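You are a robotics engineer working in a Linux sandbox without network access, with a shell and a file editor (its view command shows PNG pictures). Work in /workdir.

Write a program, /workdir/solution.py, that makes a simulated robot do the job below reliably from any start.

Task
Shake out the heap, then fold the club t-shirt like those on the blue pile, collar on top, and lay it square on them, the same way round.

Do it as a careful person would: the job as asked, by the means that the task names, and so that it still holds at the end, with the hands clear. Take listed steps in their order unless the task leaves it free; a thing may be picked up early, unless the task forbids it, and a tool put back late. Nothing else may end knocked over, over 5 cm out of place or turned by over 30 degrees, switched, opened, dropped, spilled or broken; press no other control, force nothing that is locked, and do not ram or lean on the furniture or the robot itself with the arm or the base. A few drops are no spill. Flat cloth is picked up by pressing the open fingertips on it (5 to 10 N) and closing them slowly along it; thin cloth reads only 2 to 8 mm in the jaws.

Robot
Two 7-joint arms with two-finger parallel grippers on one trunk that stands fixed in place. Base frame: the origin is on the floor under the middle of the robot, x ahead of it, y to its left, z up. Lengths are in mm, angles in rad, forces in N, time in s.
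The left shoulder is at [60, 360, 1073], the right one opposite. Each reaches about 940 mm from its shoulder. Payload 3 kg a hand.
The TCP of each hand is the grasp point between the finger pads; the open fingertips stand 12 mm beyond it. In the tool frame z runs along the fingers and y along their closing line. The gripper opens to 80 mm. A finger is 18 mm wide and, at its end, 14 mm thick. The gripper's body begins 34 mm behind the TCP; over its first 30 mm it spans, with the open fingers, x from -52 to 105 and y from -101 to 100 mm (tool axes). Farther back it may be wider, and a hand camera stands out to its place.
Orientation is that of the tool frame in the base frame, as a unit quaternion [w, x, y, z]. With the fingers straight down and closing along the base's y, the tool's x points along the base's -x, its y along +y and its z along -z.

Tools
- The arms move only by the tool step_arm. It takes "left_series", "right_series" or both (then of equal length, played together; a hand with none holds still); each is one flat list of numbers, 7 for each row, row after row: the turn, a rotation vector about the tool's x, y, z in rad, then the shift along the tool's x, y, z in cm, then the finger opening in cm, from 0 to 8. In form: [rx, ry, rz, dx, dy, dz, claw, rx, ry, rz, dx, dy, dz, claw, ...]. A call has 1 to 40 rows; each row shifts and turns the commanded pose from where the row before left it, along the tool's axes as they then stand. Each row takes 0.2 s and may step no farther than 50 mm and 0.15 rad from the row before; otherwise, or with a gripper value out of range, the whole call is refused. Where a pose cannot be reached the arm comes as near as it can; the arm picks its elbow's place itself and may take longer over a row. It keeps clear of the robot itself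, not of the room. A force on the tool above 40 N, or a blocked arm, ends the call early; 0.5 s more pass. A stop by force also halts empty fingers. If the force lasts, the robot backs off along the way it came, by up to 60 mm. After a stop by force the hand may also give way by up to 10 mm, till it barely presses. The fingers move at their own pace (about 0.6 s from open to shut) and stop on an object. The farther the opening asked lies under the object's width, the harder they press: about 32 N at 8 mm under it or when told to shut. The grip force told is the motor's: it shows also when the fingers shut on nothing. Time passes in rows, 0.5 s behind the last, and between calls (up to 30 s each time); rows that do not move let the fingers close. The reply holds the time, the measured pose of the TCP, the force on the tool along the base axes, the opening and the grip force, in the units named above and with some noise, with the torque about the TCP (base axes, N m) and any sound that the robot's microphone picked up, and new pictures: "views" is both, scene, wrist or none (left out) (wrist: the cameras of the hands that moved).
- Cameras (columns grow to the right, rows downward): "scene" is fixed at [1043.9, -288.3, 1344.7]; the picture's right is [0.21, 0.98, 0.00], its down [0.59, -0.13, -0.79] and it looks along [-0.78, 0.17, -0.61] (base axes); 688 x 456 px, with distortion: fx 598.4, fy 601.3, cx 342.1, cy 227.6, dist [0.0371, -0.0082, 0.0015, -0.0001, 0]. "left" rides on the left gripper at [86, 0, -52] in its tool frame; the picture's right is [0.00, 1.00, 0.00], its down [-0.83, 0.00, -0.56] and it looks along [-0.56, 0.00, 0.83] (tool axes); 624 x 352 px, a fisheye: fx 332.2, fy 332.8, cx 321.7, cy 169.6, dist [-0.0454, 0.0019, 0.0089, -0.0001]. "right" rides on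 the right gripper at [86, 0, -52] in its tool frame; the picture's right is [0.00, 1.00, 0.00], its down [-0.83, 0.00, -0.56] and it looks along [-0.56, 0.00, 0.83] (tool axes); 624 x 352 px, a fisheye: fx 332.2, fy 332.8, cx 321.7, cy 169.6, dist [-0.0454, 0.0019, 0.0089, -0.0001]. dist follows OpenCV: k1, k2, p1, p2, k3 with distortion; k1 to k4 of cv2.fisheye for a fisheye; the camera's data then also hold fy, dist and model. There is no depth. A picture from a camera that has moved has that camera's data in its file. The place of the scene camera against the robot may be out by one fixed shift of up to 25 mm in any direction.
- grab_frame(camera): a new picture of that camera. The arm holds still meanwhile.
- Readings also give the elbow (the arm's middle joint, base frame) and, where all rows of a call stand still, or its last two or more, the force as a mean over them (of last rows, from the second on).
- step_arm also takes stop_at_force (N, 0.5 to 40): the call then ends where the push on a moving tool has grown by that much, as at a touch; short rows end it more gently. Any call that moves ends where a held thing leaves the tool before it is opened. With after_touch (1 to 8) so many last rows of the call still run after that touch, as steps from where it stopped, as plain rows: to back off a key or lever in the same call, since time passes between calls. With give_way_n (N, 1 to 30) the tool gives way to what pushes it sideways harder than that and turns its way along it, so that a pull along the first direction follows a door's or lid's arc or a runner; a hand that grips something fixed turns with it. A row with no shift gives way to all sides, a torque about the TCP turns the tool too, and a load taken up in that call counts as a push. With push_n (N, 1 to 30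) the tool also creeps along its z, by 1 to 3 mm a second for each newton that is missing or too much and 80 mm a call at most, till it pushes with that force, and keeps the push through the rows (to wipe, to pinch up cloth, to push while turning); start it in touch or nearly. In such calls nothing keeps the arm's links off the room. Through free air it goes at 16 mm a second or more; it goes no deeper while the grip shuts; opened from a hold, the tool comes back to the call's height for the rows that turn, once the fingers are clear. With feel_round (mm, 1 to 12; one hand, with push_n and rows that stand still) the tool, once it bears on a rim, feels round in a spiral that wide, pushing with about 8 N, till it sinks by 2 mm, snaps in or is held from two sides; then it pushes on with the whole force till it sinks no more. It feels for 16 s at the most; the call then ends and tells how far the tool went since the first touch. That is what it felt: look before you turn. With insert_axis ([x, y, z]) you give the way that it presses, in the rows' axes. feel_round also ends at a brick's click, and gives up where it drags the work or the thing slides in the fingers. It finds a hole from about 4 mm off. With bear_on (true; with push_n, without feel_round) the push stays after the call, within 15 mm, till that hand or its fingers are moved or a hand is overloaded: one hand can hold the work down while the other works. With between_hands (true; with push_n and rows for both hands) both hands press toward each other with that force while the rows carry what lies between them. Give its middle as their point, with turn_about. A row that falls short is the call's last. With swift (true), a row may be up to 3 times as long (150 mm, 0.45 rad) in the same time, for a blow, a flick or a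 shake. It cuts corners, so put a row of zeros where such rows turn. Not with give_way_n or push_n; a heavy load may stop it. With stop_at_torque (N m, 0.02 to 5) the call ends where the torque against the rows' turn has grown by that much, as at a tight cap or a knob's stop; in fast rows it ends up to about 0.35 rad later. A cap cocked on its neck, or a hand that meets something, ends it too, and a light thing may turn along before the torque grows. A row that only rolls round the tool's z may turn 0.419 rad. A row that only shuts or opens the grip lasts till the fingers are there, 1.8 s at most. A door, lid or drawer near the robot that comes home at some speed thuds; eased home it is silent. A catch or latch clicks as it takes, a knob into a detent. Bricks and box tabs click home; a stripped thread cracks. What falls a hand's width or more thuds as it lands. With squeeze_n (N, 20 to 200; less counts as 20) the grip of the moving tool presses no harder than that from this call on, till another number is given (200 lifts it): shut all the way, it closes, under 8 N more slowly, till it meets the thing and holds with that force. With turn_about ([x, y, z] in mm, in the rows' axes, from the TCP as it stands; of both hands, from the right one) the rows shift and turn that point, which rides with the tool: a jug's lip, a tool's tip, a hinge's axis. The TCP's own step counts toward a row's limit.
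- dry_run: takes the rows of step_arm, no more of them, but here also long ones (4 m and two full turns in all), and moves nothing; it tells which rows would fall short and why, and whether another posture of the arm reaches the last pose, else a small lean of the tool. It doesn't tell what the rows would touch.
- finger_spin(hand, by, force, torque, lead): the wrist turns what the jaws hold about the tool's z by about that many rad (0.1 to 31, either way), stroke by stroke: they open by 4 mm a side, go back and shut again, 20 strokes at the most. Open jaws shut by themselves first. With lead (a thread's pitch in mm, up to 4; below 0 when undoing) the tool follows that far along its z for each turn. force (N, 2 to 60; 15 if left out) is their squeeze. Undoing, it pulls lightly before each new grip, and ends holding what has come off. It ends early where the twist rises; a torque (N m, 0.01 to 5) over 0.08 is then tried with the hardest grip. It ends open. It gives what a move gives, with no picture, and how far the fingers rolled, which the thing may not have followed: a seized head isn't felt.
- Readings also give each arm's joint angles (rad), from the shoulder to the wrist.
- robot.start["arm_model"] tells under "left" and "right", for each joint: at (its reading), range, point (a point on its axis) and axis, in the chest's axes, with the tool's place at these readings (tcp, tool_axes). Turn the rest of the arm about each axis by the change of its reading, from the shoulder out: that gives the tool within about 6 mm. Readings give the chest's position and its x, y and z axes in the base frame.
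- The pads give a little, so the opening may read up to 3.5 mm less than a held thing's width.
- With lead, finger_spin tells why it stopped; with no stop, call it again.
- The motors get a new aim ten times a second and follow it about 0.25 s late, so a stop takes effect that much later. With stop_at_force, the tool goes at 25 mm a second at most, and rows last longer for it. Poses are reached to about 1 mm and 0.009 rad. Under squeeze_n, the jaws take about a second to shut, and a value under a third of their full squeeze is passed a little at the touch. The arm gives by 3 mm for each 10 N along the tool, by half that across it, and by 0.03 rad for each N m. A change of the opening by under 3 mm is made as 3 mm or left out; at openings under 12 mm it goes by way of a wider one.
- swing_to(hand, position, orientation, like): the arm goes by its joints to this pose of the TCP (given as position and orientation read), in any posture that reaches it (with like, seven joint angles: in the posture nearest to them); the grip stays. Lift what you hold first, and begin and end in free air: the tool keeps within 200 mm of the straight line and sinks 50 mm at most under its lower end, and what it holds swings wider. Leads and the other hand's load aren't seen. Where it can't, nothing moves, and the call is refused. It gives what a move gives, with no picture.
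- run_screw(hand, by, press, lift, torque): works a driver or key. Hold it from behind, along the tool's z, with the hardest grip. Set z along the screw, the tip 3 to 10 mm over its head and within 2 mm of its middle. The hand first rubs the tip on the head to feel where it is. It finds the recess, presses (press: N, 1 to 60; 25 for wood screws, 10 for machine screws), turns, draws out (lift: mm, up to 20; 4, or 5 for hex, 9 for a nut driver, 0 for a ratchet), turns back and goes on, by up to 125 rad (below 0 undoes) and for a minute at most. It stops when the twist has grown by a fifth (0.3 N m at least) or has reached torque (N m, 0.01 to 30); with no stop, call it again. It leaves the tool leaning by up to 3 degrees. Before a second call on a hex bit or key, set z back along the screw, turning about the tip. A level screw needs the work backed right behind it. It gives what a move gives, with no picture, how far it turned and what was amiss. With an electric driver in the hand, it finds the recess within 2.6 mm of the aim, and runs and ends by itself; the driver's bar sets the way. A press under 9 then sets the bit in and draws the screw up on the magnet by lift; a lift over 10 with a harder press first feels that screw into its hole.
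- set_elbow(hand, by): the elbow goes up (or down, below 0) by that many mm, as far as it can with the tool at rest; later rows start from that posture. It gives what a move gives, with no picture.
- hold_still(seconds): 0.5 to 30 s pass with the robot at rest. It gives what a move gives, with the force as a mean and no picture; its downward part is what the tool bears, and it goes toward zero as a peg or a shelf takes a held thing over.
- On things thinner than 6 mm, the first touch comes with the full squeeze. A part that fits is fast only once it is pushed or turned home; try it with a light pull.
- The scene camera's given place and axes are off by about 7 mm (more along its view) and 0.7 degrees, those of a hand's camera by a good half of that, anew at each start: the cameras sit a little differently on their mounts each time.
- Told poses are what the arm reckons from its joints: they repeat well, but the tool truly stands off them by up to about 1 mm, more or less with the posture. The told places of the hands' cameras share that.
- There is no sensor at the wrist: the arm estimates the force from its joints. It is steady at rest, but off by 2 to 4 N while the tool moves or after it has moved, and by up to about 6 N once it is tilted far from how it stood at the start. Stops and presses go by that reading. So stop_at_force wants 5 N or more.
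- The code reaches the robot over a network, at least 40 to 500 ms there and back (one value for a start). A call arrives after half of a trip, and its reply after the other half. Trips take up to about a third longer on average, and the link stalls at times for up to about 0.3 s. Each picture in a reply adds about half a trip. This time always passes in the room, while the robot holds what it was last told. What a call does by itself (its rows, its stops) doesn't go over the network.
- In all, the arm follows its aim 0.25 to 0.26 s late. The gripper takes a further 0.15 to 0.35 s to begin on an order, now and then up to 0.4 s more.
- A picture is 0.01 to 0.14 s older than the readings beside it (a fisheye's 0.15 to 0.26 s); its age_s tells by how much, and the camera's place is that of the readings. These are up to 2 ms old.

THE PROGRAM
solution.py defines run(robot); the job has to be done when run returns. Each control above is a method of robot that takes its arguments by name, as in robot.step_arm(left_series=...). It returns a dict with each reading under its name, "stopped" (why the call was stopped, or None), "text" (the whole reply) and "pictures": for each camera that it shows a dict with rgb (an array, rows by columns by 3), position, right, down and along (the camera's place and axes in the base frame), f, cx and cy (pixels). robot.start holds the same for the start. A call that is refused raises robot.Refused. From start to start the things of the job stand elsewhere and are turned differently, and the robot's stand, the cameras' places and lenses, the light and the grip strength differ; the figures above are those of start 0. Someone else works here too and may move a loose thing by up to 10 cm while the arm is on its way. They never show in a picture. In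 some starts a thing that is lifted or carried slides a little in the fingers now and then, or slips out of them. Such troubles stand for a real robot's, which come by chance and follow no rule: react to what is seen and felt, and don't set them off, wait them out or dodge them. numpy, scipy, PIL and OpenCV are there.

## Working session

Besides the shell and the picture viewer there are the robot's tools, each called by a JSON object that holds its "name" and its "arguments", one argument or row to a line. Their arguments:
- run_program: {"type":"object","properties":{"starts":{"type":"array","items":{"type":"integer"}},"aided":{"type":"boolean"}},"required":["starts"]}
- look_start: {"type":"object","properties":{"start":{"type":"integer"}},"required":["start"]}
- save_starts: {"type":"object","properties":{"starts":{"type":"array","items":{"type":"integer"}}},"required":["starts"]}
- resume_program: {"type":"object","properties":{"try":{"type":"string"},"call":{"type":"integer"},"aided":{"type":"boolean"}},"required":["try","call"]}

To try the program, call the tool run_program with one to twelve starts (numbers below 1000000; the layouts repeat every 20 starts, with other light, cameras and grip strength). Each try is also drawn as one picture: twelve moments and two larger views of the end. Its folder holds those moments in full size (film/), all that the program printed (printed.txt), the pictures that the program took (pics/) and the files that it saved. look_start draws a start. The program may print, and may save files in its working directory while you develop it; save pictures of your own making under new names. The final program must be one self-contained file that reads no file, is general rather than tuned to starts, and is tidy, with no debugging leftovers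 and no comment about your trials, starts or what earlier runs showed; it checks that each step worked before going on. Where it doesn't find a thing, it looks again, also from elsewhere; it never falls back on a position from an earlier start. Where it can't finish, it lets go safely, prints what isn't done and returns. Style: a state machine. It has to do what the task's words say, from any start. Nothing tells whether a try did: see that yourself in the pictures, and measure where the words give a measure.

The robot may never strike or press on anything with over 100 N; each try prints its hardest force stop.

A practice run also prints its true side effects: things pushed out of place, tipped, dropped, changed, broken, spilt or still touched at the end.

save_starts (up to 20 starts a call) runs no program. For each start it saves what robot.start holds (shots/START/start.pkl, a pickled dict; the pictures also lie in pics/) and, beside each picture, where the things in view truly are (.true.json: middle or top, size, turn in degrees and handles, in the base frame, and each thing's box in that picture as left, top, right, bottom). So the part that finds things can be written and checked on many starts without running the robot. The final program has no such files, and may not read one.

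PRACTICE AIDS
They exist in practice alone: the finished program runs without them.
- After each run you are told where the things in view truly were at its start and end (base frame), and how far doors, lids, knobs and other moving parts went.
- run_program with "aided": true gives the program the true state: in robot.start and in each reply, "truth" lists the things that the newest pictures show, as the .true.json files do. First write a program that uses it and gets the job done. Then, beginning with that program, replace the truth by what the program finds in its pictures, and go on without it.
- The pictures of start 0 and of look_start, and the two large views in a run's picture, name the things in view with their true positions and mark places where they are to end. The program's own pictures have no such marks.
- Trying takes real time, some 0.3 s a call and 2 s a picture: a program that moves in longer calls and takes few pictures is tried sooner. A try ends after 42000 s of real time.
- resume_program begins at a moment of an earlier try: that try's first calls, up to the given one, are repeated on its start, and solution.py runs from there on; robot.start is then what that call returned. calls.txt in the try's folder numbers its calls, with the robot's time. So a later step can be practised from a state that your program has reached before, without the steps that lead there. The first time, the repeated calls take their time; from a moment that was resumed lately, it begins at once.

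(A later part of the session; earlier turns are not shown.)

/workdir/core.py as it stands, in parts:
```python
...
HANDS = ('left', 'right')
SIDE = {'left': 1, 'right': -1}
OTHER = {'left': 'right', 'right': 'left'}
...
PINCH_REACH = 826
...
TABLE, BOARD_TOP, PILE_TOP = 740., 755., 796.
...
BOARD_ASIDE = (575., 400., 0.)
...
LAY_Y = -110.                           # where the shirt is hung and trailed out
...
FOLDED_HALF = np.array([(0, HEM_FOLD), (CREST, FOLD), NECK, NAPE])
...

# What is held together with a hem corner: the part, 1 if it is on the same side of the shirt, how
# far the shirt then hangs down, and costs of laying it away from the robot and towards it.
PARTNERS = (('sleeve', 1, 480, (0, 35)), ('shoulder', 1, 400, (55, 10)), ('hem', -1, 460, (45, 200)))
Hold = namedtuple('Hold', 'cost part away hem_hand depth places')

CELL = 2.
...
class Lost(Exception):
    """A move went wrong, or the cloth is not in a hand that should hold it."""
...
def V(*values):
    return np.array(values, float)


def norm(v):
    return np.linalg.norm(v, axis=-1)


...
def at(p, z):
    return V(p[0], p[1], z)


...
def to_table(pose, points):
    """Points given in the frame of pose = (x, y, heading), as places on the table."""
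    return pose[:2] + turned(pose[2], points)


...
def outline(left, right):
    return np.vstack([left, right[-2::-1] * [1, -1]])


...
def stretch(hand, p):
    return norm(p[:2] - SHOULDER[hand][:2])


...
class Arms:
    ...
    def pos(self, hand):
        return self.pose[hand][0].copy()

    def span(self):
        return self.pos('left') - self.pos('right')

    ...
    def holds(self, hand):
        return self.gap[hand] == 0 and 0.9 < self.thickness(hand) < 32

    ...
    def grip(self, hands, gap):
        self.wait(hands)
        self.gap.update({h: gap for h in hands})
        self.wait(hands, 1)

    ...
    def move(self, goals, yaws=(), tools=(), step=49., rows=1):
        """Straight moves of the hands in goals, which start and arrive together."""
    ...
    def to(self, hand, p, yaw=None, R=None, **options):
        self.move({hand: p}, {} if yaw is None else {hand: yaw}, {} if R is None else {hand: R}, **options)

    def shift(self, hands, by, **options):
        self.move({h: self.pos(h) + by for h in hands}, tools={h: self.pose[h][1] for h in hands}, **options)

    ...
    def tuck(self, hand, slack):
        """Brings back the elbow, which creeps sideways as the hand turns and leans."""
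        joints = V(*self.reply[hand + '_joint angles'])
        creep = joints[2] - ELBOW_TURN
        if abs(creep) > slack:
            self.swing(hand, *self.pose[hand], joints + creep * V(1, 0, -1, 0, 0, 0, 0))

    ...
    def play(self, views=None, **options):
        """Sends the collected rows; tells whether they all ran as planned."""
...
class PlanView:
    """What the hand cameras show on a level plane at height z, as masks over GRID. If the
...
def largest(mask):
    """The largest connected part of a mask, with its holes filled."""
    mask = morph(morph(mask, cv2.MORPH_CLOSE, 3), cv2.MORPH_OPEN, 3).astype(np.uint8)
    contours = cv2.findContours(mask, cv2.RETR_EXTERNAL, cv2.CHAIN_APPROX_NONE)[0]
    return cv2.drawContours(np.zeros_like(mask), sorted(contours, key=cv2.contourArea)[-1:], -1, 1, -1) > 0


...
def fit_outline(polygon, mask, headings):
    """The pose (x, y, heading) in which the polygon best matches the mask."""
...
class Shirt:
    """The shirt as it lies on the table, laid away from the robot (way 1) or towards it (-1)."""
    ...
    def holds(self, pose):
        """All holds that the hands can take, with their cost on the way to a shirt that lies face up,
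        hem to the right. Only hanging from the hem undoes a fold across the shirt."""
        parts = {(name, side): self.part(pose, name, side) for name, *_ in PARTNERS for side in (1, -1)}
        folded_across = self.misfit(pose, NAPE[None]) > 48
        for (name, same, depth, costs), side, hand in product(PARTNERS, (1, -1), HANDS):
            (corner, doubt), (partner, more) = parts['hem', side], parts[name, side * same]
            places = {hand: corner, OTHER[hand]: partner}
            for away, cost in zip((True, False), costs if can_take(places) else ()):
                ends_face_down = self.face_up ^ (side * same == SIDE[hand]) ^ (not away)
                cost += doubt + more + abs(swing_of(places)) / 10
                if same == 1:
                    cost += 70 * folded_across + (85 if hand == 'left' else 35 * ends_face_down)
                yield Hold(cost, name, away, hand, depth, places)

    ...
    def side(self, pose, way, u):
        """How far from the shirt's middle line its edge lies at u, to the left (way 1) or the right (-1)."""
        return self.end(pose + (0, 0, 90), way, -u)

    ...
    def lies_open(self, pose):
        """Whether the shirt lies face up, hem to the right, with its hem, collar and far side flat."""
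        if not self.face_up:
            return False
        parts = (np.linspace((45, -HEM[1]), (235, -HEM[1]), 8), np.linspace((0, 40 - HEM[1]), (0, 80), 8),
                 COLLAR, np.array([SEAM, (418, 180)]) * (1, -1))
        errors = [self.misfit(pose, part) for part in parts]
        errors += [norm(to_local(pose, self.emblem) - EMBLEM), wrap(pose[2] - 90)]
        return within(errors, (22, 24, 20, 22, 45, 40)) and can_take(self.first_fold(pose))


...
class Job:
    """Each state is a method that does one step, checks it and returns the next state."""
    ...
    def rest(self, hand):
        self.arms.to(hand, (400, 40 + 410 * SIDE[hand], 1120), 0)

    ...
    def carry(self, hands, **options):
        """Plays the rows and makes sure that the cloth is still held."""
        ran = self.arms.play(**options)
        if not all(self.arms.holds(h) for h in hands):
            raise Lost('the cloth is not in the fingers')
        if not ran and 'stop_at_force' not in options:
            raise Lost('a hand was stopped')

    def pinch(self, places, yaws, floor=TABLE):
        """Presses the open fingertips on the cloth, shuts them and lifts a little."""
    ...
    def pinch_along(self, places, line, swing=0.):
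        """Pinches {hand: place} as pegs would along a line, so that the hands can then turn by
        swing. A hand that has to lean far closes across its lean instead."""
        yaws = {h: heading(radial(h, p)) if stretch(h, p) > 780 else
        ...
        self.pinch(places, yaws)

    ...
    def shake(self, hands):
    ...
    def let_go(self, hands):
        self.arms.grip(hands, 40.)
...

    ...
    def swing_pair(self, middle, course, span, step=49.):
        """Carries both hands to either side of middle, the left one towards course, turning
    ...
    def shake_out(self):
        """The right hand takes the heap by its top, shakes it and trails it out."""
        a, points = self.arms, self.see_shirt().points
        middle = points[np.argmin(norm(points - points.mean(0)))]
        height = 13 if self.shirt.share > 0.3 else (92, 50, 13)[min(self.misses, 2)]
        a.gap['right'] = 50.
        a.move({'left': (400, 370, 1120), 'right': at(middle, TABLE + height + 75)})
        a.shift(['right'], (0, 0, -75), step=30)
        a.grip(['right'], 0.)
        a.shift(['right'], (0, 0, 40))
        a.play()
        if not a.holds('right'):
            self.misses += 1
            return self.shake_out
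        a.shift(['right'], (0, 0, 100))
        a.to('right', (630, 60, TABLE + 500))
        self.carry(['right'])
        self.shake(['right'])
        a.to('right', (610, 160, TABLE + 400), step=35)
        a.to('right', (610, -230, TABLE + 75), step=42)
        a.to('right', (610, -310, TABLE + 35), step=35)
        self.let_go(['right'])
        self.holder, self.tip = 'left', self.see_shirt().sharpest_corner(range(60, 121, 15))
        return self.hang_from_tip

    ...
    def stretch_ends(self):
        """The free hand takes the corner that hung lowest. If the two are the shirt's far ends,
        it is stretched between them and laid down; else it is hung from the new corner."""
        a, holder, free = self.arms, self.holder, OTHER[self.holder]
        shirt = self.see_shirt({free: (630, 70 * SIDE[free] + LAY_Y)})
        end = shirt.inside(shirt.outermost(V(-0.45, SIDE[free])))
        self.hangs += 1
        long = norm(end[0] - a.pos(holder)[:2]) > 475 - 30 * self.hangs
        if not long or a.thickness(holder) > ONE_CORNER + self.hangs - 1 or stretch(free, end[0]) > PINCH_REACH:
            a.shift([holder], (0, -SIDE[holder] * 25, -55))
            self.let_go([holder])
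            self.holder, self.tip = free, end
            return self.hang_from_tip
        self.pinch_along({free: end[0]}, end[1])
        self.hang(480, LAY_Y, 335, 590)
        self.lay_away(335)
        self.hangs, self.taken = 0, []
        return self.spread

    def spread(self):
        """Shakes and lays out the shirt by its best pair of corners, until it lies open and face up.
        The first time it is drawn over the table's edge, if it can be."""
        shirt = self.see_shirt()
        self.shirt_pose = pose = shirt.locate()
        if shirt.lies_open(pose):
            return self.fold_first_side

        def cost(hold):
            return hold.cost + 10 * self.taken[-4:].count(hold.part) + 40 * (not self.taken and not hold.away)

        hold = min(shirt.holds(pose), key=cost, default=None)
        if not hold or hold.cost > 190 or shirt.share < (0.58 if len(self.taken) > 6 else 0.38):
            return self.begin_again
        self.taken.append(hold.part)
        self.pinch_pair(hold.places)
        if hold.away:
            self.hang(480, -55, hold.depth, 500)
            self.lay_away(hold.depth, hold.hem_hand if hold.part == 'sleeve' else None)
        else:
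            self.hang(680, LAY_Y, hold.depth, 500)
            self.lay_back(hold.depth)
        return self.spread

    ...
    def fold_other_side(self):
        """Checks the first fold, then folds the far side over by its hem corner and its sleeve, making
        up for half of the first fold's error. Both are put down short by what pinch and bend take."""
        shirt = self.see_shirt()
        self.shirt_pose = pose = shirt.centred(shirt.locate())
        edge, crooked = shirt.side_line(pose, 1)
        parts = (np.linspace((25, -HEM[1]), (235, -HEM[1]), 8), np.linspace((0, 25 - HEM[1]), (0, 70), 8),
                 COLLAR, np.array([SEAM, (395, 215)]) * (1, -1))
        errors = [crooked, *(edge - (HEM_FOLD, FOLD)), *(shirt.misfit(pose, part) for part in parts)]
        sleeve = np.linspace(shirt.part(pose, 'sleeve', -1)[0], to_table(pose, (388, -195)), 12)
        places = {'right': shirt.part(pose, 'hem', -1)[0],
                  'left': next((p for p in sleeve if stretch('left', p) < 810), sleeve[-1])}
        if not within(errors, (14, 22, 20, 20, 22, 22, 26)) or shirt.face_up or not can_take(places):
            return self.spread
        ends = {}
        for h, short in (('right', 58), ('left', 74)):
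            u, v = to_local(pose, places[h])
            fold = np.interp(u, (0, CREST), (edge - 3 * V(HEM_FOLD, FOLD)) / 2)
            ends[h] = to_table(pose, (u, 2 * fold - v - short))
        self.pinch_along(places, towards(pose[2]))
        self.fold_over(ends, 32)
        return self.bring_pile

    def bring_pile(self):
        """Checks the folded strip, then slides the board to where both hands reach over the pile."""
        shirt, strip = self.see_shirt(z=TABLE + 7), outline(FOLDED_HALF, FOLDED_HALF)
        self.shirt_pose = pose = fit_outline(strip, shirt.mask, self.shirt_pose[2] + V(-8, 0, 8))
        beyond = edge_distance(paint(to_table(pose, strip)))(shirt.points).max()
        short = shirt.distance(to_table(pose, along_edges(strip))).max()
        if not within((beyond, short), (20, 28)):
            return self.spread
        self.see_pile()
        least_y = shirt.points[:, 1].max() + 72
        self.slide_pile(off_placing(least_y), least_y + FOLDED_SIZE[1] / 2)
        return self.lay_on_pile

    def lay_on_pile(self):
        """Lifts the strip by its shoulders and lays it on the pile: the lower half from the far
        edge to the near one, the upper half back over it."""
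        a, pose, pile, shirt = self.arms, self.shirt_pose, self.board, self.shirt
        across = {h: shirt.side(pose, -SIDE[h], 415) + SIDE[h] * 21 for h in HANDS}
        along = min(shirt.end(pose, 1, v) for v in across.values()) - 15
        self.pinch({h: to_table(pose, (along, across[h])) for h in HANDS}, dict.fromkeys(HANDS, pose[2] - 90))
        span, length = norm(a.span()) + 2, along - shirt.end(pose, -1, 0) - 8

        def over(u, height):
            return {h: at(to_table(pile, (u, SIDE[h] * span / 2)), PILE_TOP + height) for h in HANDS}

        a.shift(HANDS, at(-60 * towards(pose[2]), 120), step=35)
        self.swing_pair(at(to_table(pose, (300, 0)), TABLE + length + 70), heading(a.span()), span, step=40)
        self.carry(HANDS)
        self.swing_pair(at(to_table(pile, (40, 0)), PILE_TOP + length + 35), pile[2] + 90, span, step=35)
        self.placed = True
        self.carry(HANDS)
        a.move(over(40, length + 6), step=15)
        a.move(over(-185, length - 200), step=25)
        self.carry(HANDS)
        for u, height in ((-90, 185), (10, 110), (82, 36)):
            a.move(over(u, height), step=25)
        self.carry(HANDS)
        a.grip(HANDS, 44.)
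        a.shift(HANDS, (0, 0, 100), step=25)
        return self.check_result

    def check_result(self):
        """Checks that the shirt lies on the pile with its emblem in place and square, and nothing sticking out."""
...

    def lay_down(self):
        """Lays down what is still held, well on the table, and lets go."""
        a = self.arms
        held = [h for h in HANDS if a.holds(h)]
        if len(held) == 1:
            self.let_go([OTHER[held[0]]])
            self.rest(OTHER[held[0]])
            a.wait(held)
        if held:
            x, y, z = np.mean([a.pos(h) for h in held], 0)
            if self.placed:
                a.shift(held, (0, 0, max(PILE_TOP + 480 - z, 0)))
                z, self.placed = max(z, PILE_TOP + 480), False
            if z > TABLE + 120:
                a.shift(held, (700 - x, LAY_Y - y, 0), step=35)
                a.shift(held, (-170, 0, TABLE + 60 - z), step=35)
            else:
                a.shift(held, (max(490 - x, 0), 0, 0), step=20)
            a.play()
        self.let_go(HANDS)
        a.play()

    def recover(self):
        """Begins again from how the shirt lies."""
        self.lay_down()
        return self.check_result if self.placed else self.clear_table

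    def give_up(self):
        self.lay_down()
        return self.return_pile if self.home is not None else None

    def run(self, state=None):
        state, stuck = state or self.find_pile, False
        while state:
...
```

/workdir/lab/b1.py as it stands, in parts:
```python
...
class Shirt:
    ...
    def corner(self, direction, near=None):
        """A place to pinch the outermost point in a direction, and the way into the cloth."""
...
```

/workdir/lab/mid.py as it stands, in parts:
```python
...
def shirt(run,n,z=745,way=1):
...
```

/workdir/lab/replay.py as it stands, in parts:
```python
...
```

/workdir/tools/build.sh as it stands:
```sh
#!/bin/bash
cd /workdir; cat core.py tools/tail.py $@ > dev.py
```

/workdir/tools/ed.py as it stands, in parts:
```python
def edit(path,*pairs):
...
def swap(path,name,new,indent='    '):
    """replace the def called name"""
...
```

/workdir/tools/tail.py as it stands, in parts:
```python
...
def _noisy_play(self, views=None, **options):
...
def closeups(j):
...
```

View /workdir/view/a.png

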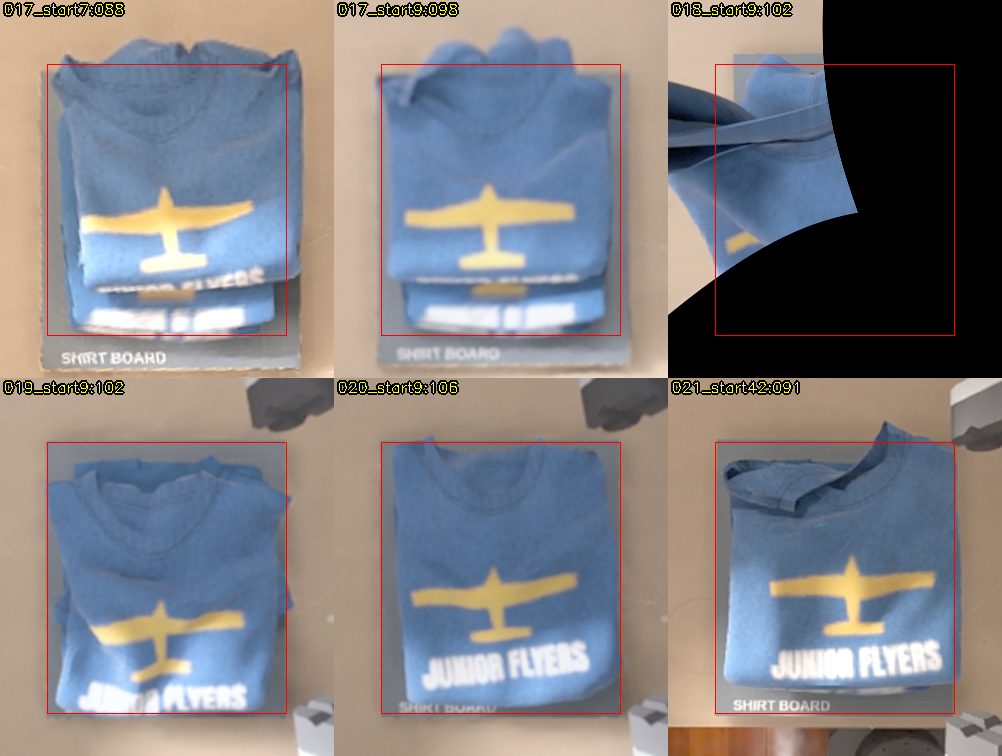

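```bash
cd /workdir; cp core.py lab/core_v10.py; python3 - <<'E'
import sys; sys.path.insert(0,'tools')
from ed import *
edit('core.py',
'''# What is held together with a hem corner: the part, 1 if it is on the same side of the shirt, how
# far the shirt then hangs down, and costs of laying it away from the robot and towards it.
PARTNERS = (('sleeve', 1, 480, (0, 35)), ('shoulder', 1, 400, (55, 10)), ('hem', -1, 460, (45, 200)))
Hold = namedtuple('Hold', 'cost part away hem_hand depth places')
''','''# What is held together with a hem corner: the part, 1 if it is on the same side of the shirt, the
# span between the two, how far the shirt then hangs down, and costs of laying it away and back.
PARTNERS = (('sleeve', 1, 378, 480, (0, 35)), ('shoulder', 1, 400, 400, (55, 10)), ('hem', -1, 315, 460, (45, 200)))
Hold = namedtuple('Hold', 'cost part away hem_hand span depth places')
''',
'for (name, same, depth, costs), side, hand in','for (name, same, span, depth, costs), side, hand in',
'yield Hold(cost, name, away, hand, depth, places)','yield Hold(cost, name, away, hand, span, depth, places)',
'self.hang(480, -55, hold.depth, 500)','self.hang(480, -55, hold.span, hold.depth)',
'self.hang(680, LAY_Y, hold.depth, 500)','self.hang(680, LAY_Y, hold.span, hold.depth)',
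'self.hang(480, LAY_Y, 335, 590)','self.hang(480, LAY_Y, 550, 335)',
'(22, 24, 20, 22, 45, 40)','(22, 28, 20, 22, 45, 40)',
'(14, 22, 20, 20, 22, 22, 26)','(14, 22, 20, 20, 28, 22, 26)',
'(20, 28))','(24, 34))',
'''(('right', 58), ('left', 74))''','''(('right', 50), ('left', 70))''',
'''at(to_table(pile, (40, 0))''','''at(to_table(pile, (20, 0))''',
'''        a.move(over(40, length + 6), step=15)
        a.move(over(-185, length - 200), step=25)
        self.carry(HANDS)
        for u, height in ((-90, 185), (10, 110), (82, 36)):
            a.move(over(u, height), step=25)
        self.carry(HANDS)
        a.grip(HANDS, 44.)
        a.shift(HANDS, (0, 0, 100), step=25)
''','''        for u, height in ((20, length + 6), (-200, length - 195)):
            a.move(over(u, height), step=25)
        self.carry(HANDS)
        for u, height in ((-105, 185), (-5, 110), (68, 36)):
            a.move(over(u, height), step=25)
        self.carry(HANDS)
        a.grip(HANDS, 44.)
        for u, height in ((106, 52), (112, 130)):
            a.move(over(u, height), step=15)
''')
swap('core.py','hang','''
    def hang(self, x, y, span, depth):
        """Lifts the shirt across the robot's front, draws it out to span or until it is taut, and shakes it."""
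        a = self.arms
        pinched = norm(a.span())
        self.swing_pair(V(x, y, TABLE + depth + 55), 90, max(pinched - 10, 215))
        self.carry(HANDS)
        a.tuck('right', 0.5)
        more = max(span, pinched + 10) - norm(a.span())
        a.move({h: a.pos(h) + (0, SIDE[h] * more / 2, 0) for h in HANDS}, step=3.5)
        if not self.carry(HANDS, stop_at_force=5):
            a.move({h: a.pos(h) - (0, SIDE[h] * 6, 0) for h in HANDS})
        self.shake(HANDS)
''')
edit('core.py','''            raise Lost('a hand was stopped')
''','''            raise Lost('a hand was stopped')
        return ran
''')
swap('core.py','hang_from_tip','''
    def take_tip(self):
        """One hand takes the shirt by a corner."""
        hand, (place, inward) = self.holder, self.tip
        if stretch(hand, place) > PINCH_REACH:
            return self.shake_out
        self.rest(OTHER[hand])
        self.pinch_along({hand: place}, inward)
        self.arms.shift([hand], (0, 0, 100))
        return self.trail_out

    def trail_out(self):
        """The hand hangs the shirt from that corner, shakes it and trails it out to its own side."""
        a, hand = self.arms, self.holder

        def go(x, aside, height, **options):
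            a.to(hand, (x, aside * SIDE[hand] + LAY_Y, TABLE + height), **options)

        go(630, 0, 630, yaw=-60 if hand == 'left' else 10)
        self.carry([hand])
        a.tuck(hand, 0.35)
        self.shake([hand])
        go(520, -160, 560, step=40)
        go(745, 215, 150, yaw=-75 if hand == 'left' else -15, step=42)
        go(800, 310, 90, step=35)
        self.carry([hand])
        return self.stretch_ends
''')
s=open('core.py').read().replace('self.hang_from_tip','self.take_tip'); open('core.py','w').write(s)
swap('core.py','lay_down','''
    def free_hands(self):
        """Takes an empty hand out of the way of one that holds cloth. Returns the hands that hold."""
        a = self.arms
        held = [h for h in HANDS if a.holds(h)]
        if len(held) == 1:
            self.let_go([OTHER[held[0]]])
            self.rest(OTHER[held[0]])
            a.play()
        return held

    def lay_down(self, held):
        """Lays down what the hands still hold, well on the table, and lets go."""
        a = self.arms
        if held:
            x, y, z = middle = np.mean([a.pos(h) for h in held], 0)
            offsets = {h: a.pos(h) - middle for h in held}
            path = [(max(x, 490), y, z)]
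            if self.placed:
                path, z, self.placed = [(x - 40, y - 20, PILE_TOP + 460)], PILE_TOP + 460, False
            if z > TABLE + 120:
                path += [(630, LAY_Y, z), (530, LAY_Y, TABLE + 60)]
            for goal in path:
                a.move({h: goal + offsets[h] for h in held}, step=35)
            a.play()
        self.let_go(HANDS)
        a.play()
''')
swap('core.py','recover','''
    def recover(self):
        """Goes on with a shirt that hangs from one of two hands, or else begins again from how it lies."""
        a = self.arms
        both_shut, held = not any(a.gap.values()), self.free_hands()
        if both_shut and len(held) == 1 and a.pos(held[0])[2] > TABLE + 120 and self.board[1] > BOARD_ASIDE[1] - 56:
            self.holder = held[0]
            return self.trail_out
        self.lay_down(held)
        return self.check_result if self.placed else self.clear_table
''')
edit('core.py','''        self.lay_down()
        return self.return_pile''','''        self.lay_down(self.free_hands())
        return self.return_pile''')
edit('tools/tail.py','hang_from_tip','take_tip trail_out recover')
E
cat > tools/exp.py <<'E'


def run(robot):
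    j = Job(robot); a = j.arms; _noisy_play.t0 = 999; _noisy_play.job = j
    j.home, j.board = V(599, 204, 1), V(599, 287, 0)
    view = PlanView([robot.start['pictures'][h] for h in HANDS], TABLE + 7, j.board)
    j.shirt = Shirt(largest(view.blue), view)
    j.shirt_pose = fit_outline(outline(FOLDED_HALF, FOLDED_HALF), j.shirt.mask, V(82, 90, 98)); print(j.shirt_pose)
    j.lay_on_pile()
    j.check_result()
    closeups(j)
E
tools/build.sh; python3 lab/replay.py 021_start42 2>&1 | grep -v "swing\|pic \|LOW76" | cut -c1-180 | tail -42; sed -n 50,58p runs/021_start42/calls.txt
```

```text
  check lies_open True [9, 13, 3, 4, 14, 0] (22, 28, 20, 22, 45, 40)
== spread -> fold_first_side t136 r5
 #49 pinch n17 140+0.6 l[702,104,774]e0 g3.5 q0.2,-0.2,0.7 r[687,-308,774]e0 g3.5 q0.0,-0.0,0.6 
 #50 put_down n30 147+0.6 l[470,48,764]e0 g3.5 q0.2,0.1,0.8 r[470,-368,764]e0 g3.5 q-0.0,-0.0,0.7 
== fold_first_side -> fold_other_side t147 r5
 #51 look n17 151+0.6 l[539,30,1213]e0 g80.0 q0.0,0.1,1.7 r[539,-230,1213]e0 g80.0 q0.1,0.1,1.6 
  fit [ 539. -393.   87.] down share 0.71
  check fold_other_side True [3, -8, 0, 6, 9, 7, 3] (14, 22, 20, 20, 28, 22, 26)
 #54 pinch n17 155+0.6 l[768,-30,776]e0 g3.5 q0.1,-0.2,0.7 r[686,-379,774]e0 g3.5 q-0.0,0.0,0.6 
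 #55 put_down n8 157+0.6 l[639,-23,772]e0 g3.5 q0.1,-0.1,0.7 r[648,-377,772]e0 g3.5 q-0.0,0.0,0.5 
== fold_other_side -> bring_pile t157 r6
 #56 look n18 161+0.6 l[539,30,1213]e0 g80.0 q0.1,0.1,1.7 r[539,-230,1213]e0 g80.0 q0.1,0.1,1.6 
  check bring_pile True [16, 19] (24, 34)
 #58 look n9 164+0.6 l[508,391,1213]e0 g80.0 q-0.1,-0.0,1.6 r[509,-190,1213]e0 g80.0 q0.1,0.1,1.6 
  board [598. 393.   0.] []
 #60 push n19 168+0.6 l[598,458,830]e0 g80.0 q0.1,0.5,0.7 r[400,-370,1120]e0 g80.0 q-0.1,-0.0,1.3 
 #61 push n2 169+0.6 l[597,550,830]e0 g80.0 q0.0,0.5,0.8 
 #62 push n10 172+0.6 l[598,445,830]e0 g80.0 q0.1,0.5,0.7 
 #63 look n15 175+0.6 l[508,285,1213]e0 g80.0 q0.2,0.1,1.6 r[509,-190,1213]e0 g80.0 q0.1,0.1,1.6 
  board [599. 287.  -0.] []
== bring_pile -> lay_on_pile t175 r7
       [n18 cl26@9 LOW744]
 #64 pinch n18 179+0.6 l[653,47,774]e0 g3.5 q0.1,-0.1,0.7 r[475,45,777]e0 g3.5 q-0.4,-0.7,0.1 
       [n13 cl34@12 Y-541]
 #65 lay_on_pi n13 183+0.6 l[654,-100,1232]e0 g3.5 q0.1,-0.1,1.3 r[474,-101,1232]e0 g3.5 q-0.2,-0.6,0.9 
       [n15 cl22@9 Y-536]
 #66 lay_on_pi n15 186+0.6 l[619,377,1253]e0 g3.5 q-0.2,0.0,1.5 r[619,197,1253]e0 g3.5 q-0.2,0.1,1.0 
 #67 lay_on_pi n14 190+0.6 l[399,378,1023]e0 g3.5 q-0.1,-0.1,1.0 r[399,198,1023]e0 g3.5 q-0.0,0.3,0.7 
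 #68 lay_on_pi n15 193+0.6 l[667,377,832]e0 g3.5 q-0.1,0.1,0.6 r[667,197,832]e0 g3.5 q-0.1,0.3,0.6 
== lay_on_pile -> check_result t193 r7
 #69 look n25 199+0.6 l[508,287,1213]e0 g80.0 q0.1,0.0,1.6 r[509,-190,1213]e0 g80.0 q-0.3,0.0,1.6 
  check check_result False [21, 4, 24, -12, 3] (22, 22, 24, 24, 14)
== check_result -> return_pile t199 r7
       [n29 cl294@0 LOW752]
 #72 push n29 205+0.6 l[599,357,861]e0 g80.0 q0.1,0.8,0.9 r[400,-370,1120]e0 g80.0 q0.0,0.0,1.3 
 #73 look n16 209+0.6 l[508,197,1213]e0 g80.0 q0.2,0.1,1.6 r[509,-190,1213]e0 g80.0 q0.2,0.1,1.6 
  board [598. 200.  -0.] []
  check return_pile True [0, 0, 0] (1.6, 1.6, 2)
== return_pile -> None t209 r8
 #74 closeups n20 214+0.6 l[598,157,1035]e0 g80.0 q0.2,-0.6,1.4 r[400,-370,1120]e0 g80.0 q-0.0,-0.0,1.3 
 #75 closeups n25 219+0.6 l[588,0,927]e0 g80.0 q-1.2,0.5,1.4 
 #76 closeups n15 223+0.6 l[463,200,963]e0 g80.0 q-2.0,0.6,0.6 
50 230.7 s step_arm
51 235.5 s step_arm
52 239.8 s step_arm
53 242.4 s step_arm
54 246.1 s step_arm
55 256.2 s step_arm
56 259.7 s step_arm
57 263.6 s step_arm
58 267.4 s step_arm
```

```bash
cd /workdir; ls; wc -l core.py; cat tools/exp.py; cat tools/build.sh; cat tools/tail.py
```

```text
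batch
core.py
dev.py
f1.txt
f2.txt
fruns
lab
meter.txt
pics
runs
shots
sim
solution.py
start0
tools
view
1214 core.py


def run(robot):
    j = Job(robot); a = j.arms; _noisy_play.t0 = 999; _noisy_play.job = j
    j.home, j.board = V(599, 204, 1), V(599, 287, 0)
    view = PlanView([robot.start['pictures'][h] for h in HANDS], TABLE + 7, j.board)
    j.shirt = Shirt(largest(view.blue), view)
    j.shirt_pose = fit_outline(outline(FOLDED_HALF, FOLDED_HALF), j.shirt.mask, V(82, 90, 98)); print(j.shirt_pose)
    j.lay_on_pile()
    j.check_result()
    closeups(j)
#!/bin/bash
cd /workdir; cat core.py tools/tail.py $@ > dev.py


# ================================================================ practice only
import sys as _sys, time as _time
_T0 = _time.time(); _LIMIT = int(__import__('os').environ.get('LIM', 300))
_play = Arms.play
def _tell(L, board, name=''):
    for t in L.get('truth') or []:
        if t['name'] == 'shirt board': board = V(*t['centre'][:2], t['yaw'] + 90)
    for t in L.get('truth') or []:
        if t['name'] == 'club t-shirt' and 'own_corners' in t:
            f = lambda p: '%d,%d,%d' % (*np.round(to_local(board, V(*p[:2]))), p[2] - PILE_TOP)
            print('   T', name, 'hand', f(L['left_position']), 'hem', *map(f, t['own_corners'][:2]), 'slv', *map(f, t['own_corners'][2:]), 'nape', f(t['neck']), 'mid', f(t['centre']),
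                  'box', *map(f, t.get('corners', [])), 'top', t.get('top_z', 0) - PILE_TOP)
def _noisy_play(self, views=None, **options):
    want = {h: self.pose[h][0] for h in HANDS if self.rows[h]}; n = max(map(len, self.rows.values())); t = self.reply['t']
    real = type(self.robot).__name__ == 'Robot'
    f = _sys._getframe(1); f = f if f.f_code.co_name != 'carry' else f.f_back; name = f.f_code.co_name
    ok = _play(self, views or ('both' if real and name == 'lay_on_pile' else None), **options); L = self.reply
    _noisy_play.calls += (n + 39) // 40
    if n: print(f" #{_noisy_play.calls} {name[:9]} n{n} {L['t']:.0f}+{L['t'] - t - n * .2:.1f}", *[f"{h[0]}{np.round(L[h + '_position']).astype(int).tolist()}e{norm(V(*L[h + '_position']) - want[h]):.0f} g{L[h + '_finger_gap']:.1f} q{L[h + '_joint angles'][2]:.1f},{L[h + '_joint angles'][4]:.1f},{L[h + '_joint angles'][5]:.1f}".replace(', ', ',') for h in want], (L['stopped'] or '')[8:70],
                *[l[:170] for l in L['text'].split('\n') if 'out of reach' in l or 'meet' in l])
    if name in ('lay_on_pile', 'closeups') or _sys._getframe(2).f_code.co_name == 'check_result': _tell(L, _noisy_play.job.board)
    if L['t'] > _LIMIT + _noisy_play.t0: raise SystemError('practice limit')
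    return ok
_noisy_play.calls = 0; _noisy_play.t0 = 0
Arms.play = _noisy_play
def _r(e): return str([np.round(x).astype(int).tolist() if isinstance(x, (float, np.floating, np.ndarray)) else {k[0]: np.round(v).astype(int).tolist() for k, v in x.items()} if isinstance(x, dict) else x for x in e]).replace(' ', '').replace("'", '')
def _trace(cls, name):
    f = getattr(cls, name)
    def g(self, *a, **k):
        if cls is Job: _noisy_play.job = self
        if name in ('fold_first_side',): _noisy_play.t0 = int(__import__('os').environ.get('LIM', 150))
        r = f(self, *a, **k); L = self.arms.reply if cls is Job else None
        if name == 'locate': print('  fit', np.round(r), 'up' if self.face_up else 'down', 'share', round(self.share, 2))
        elif name == 'holds': r = sorted(r, key=lambda h: h.cost); print('  holds', *[_r(h[:4]) for h in r[:4]], r and _r([r[0].places]))
        elif name == 'see_pile': print('  board', np.round(self.board), [(t['centre'][:2], round(t['yaw'] + 90)) for t in L.get('truth') or [] if t['name'] == 'shirt board'])
        elif name == 'see_shirt':
            for t in L.get('truth') or []:
                if t['name'] == 'club t-shirt' and 'own_corners' in t: print('  own', str(np.array(t['own_corners'] + [t['neck']], int).tolist()).replace(' ', ''), t.get('lies_open'))
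        else: print('==', name, '->', r and r.__name__, f"t{L['t']:.0f} r{_time.time() - _T0:.0f}")
        if name == 'return_pile': closeups(self)
        return r
    g.__name__ = name; setattr(cls, name, g)
def closeups(j):
    a, b = j.arms, j.board; _noisy_play.t0 = 9999
    j.rest('right'); a.gap['left'] = 80.
    for cam, yaw, pitch in ((at(b, PILE_TOP + 330), -90, -34), (at(b[:2] + (-10, -300), PILE_TOP + 130), 90, 32), (at(b[:2] + (-230, 0), PILE_TOP + 200), 0, 12)):
        R = tool(yaw, pitch); a.to('left', cam - R @ CAMERA + (0, 0, 60), yaw, R); a.to('left', cam - R @ CAMERA, yaw, R); a.wait(['left'], 1); a.play(views='wrist')
_trace(Shirt, 'locate'); _trace(Shirt, 'holds')
_within = within
def within(errors, limits):
    r = _within(errors, limits); name = _sys._getframe(1).f_code.co_name; print('  check', name, r, np.round(errors).astype(int).tolist(), limits)
    return r if name in ('lies_open', 'return_pile') else _within(errors, (9 if name == 'check_result' else 1.5) * V(*limits))
_swing = Arms.swing
def _noisy_swing(self, hand, p, R, joints):
    _swing(self, hand, p, R, joints); _noisy_play.calls += 1; print('  swing', hand, np.round(self.reply[hand + '_joint angles'], 2))
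Arms.swing = _noisy_swing
for _n in 'see_pile see_shirt clear_table shake_out begin_again take_tip trail_out recover stretch_ends spread fold_first_side fold_other_side bring_pile lay_on_pile check_result take_back return_pile'.split(): _trace(Job, _n)
```

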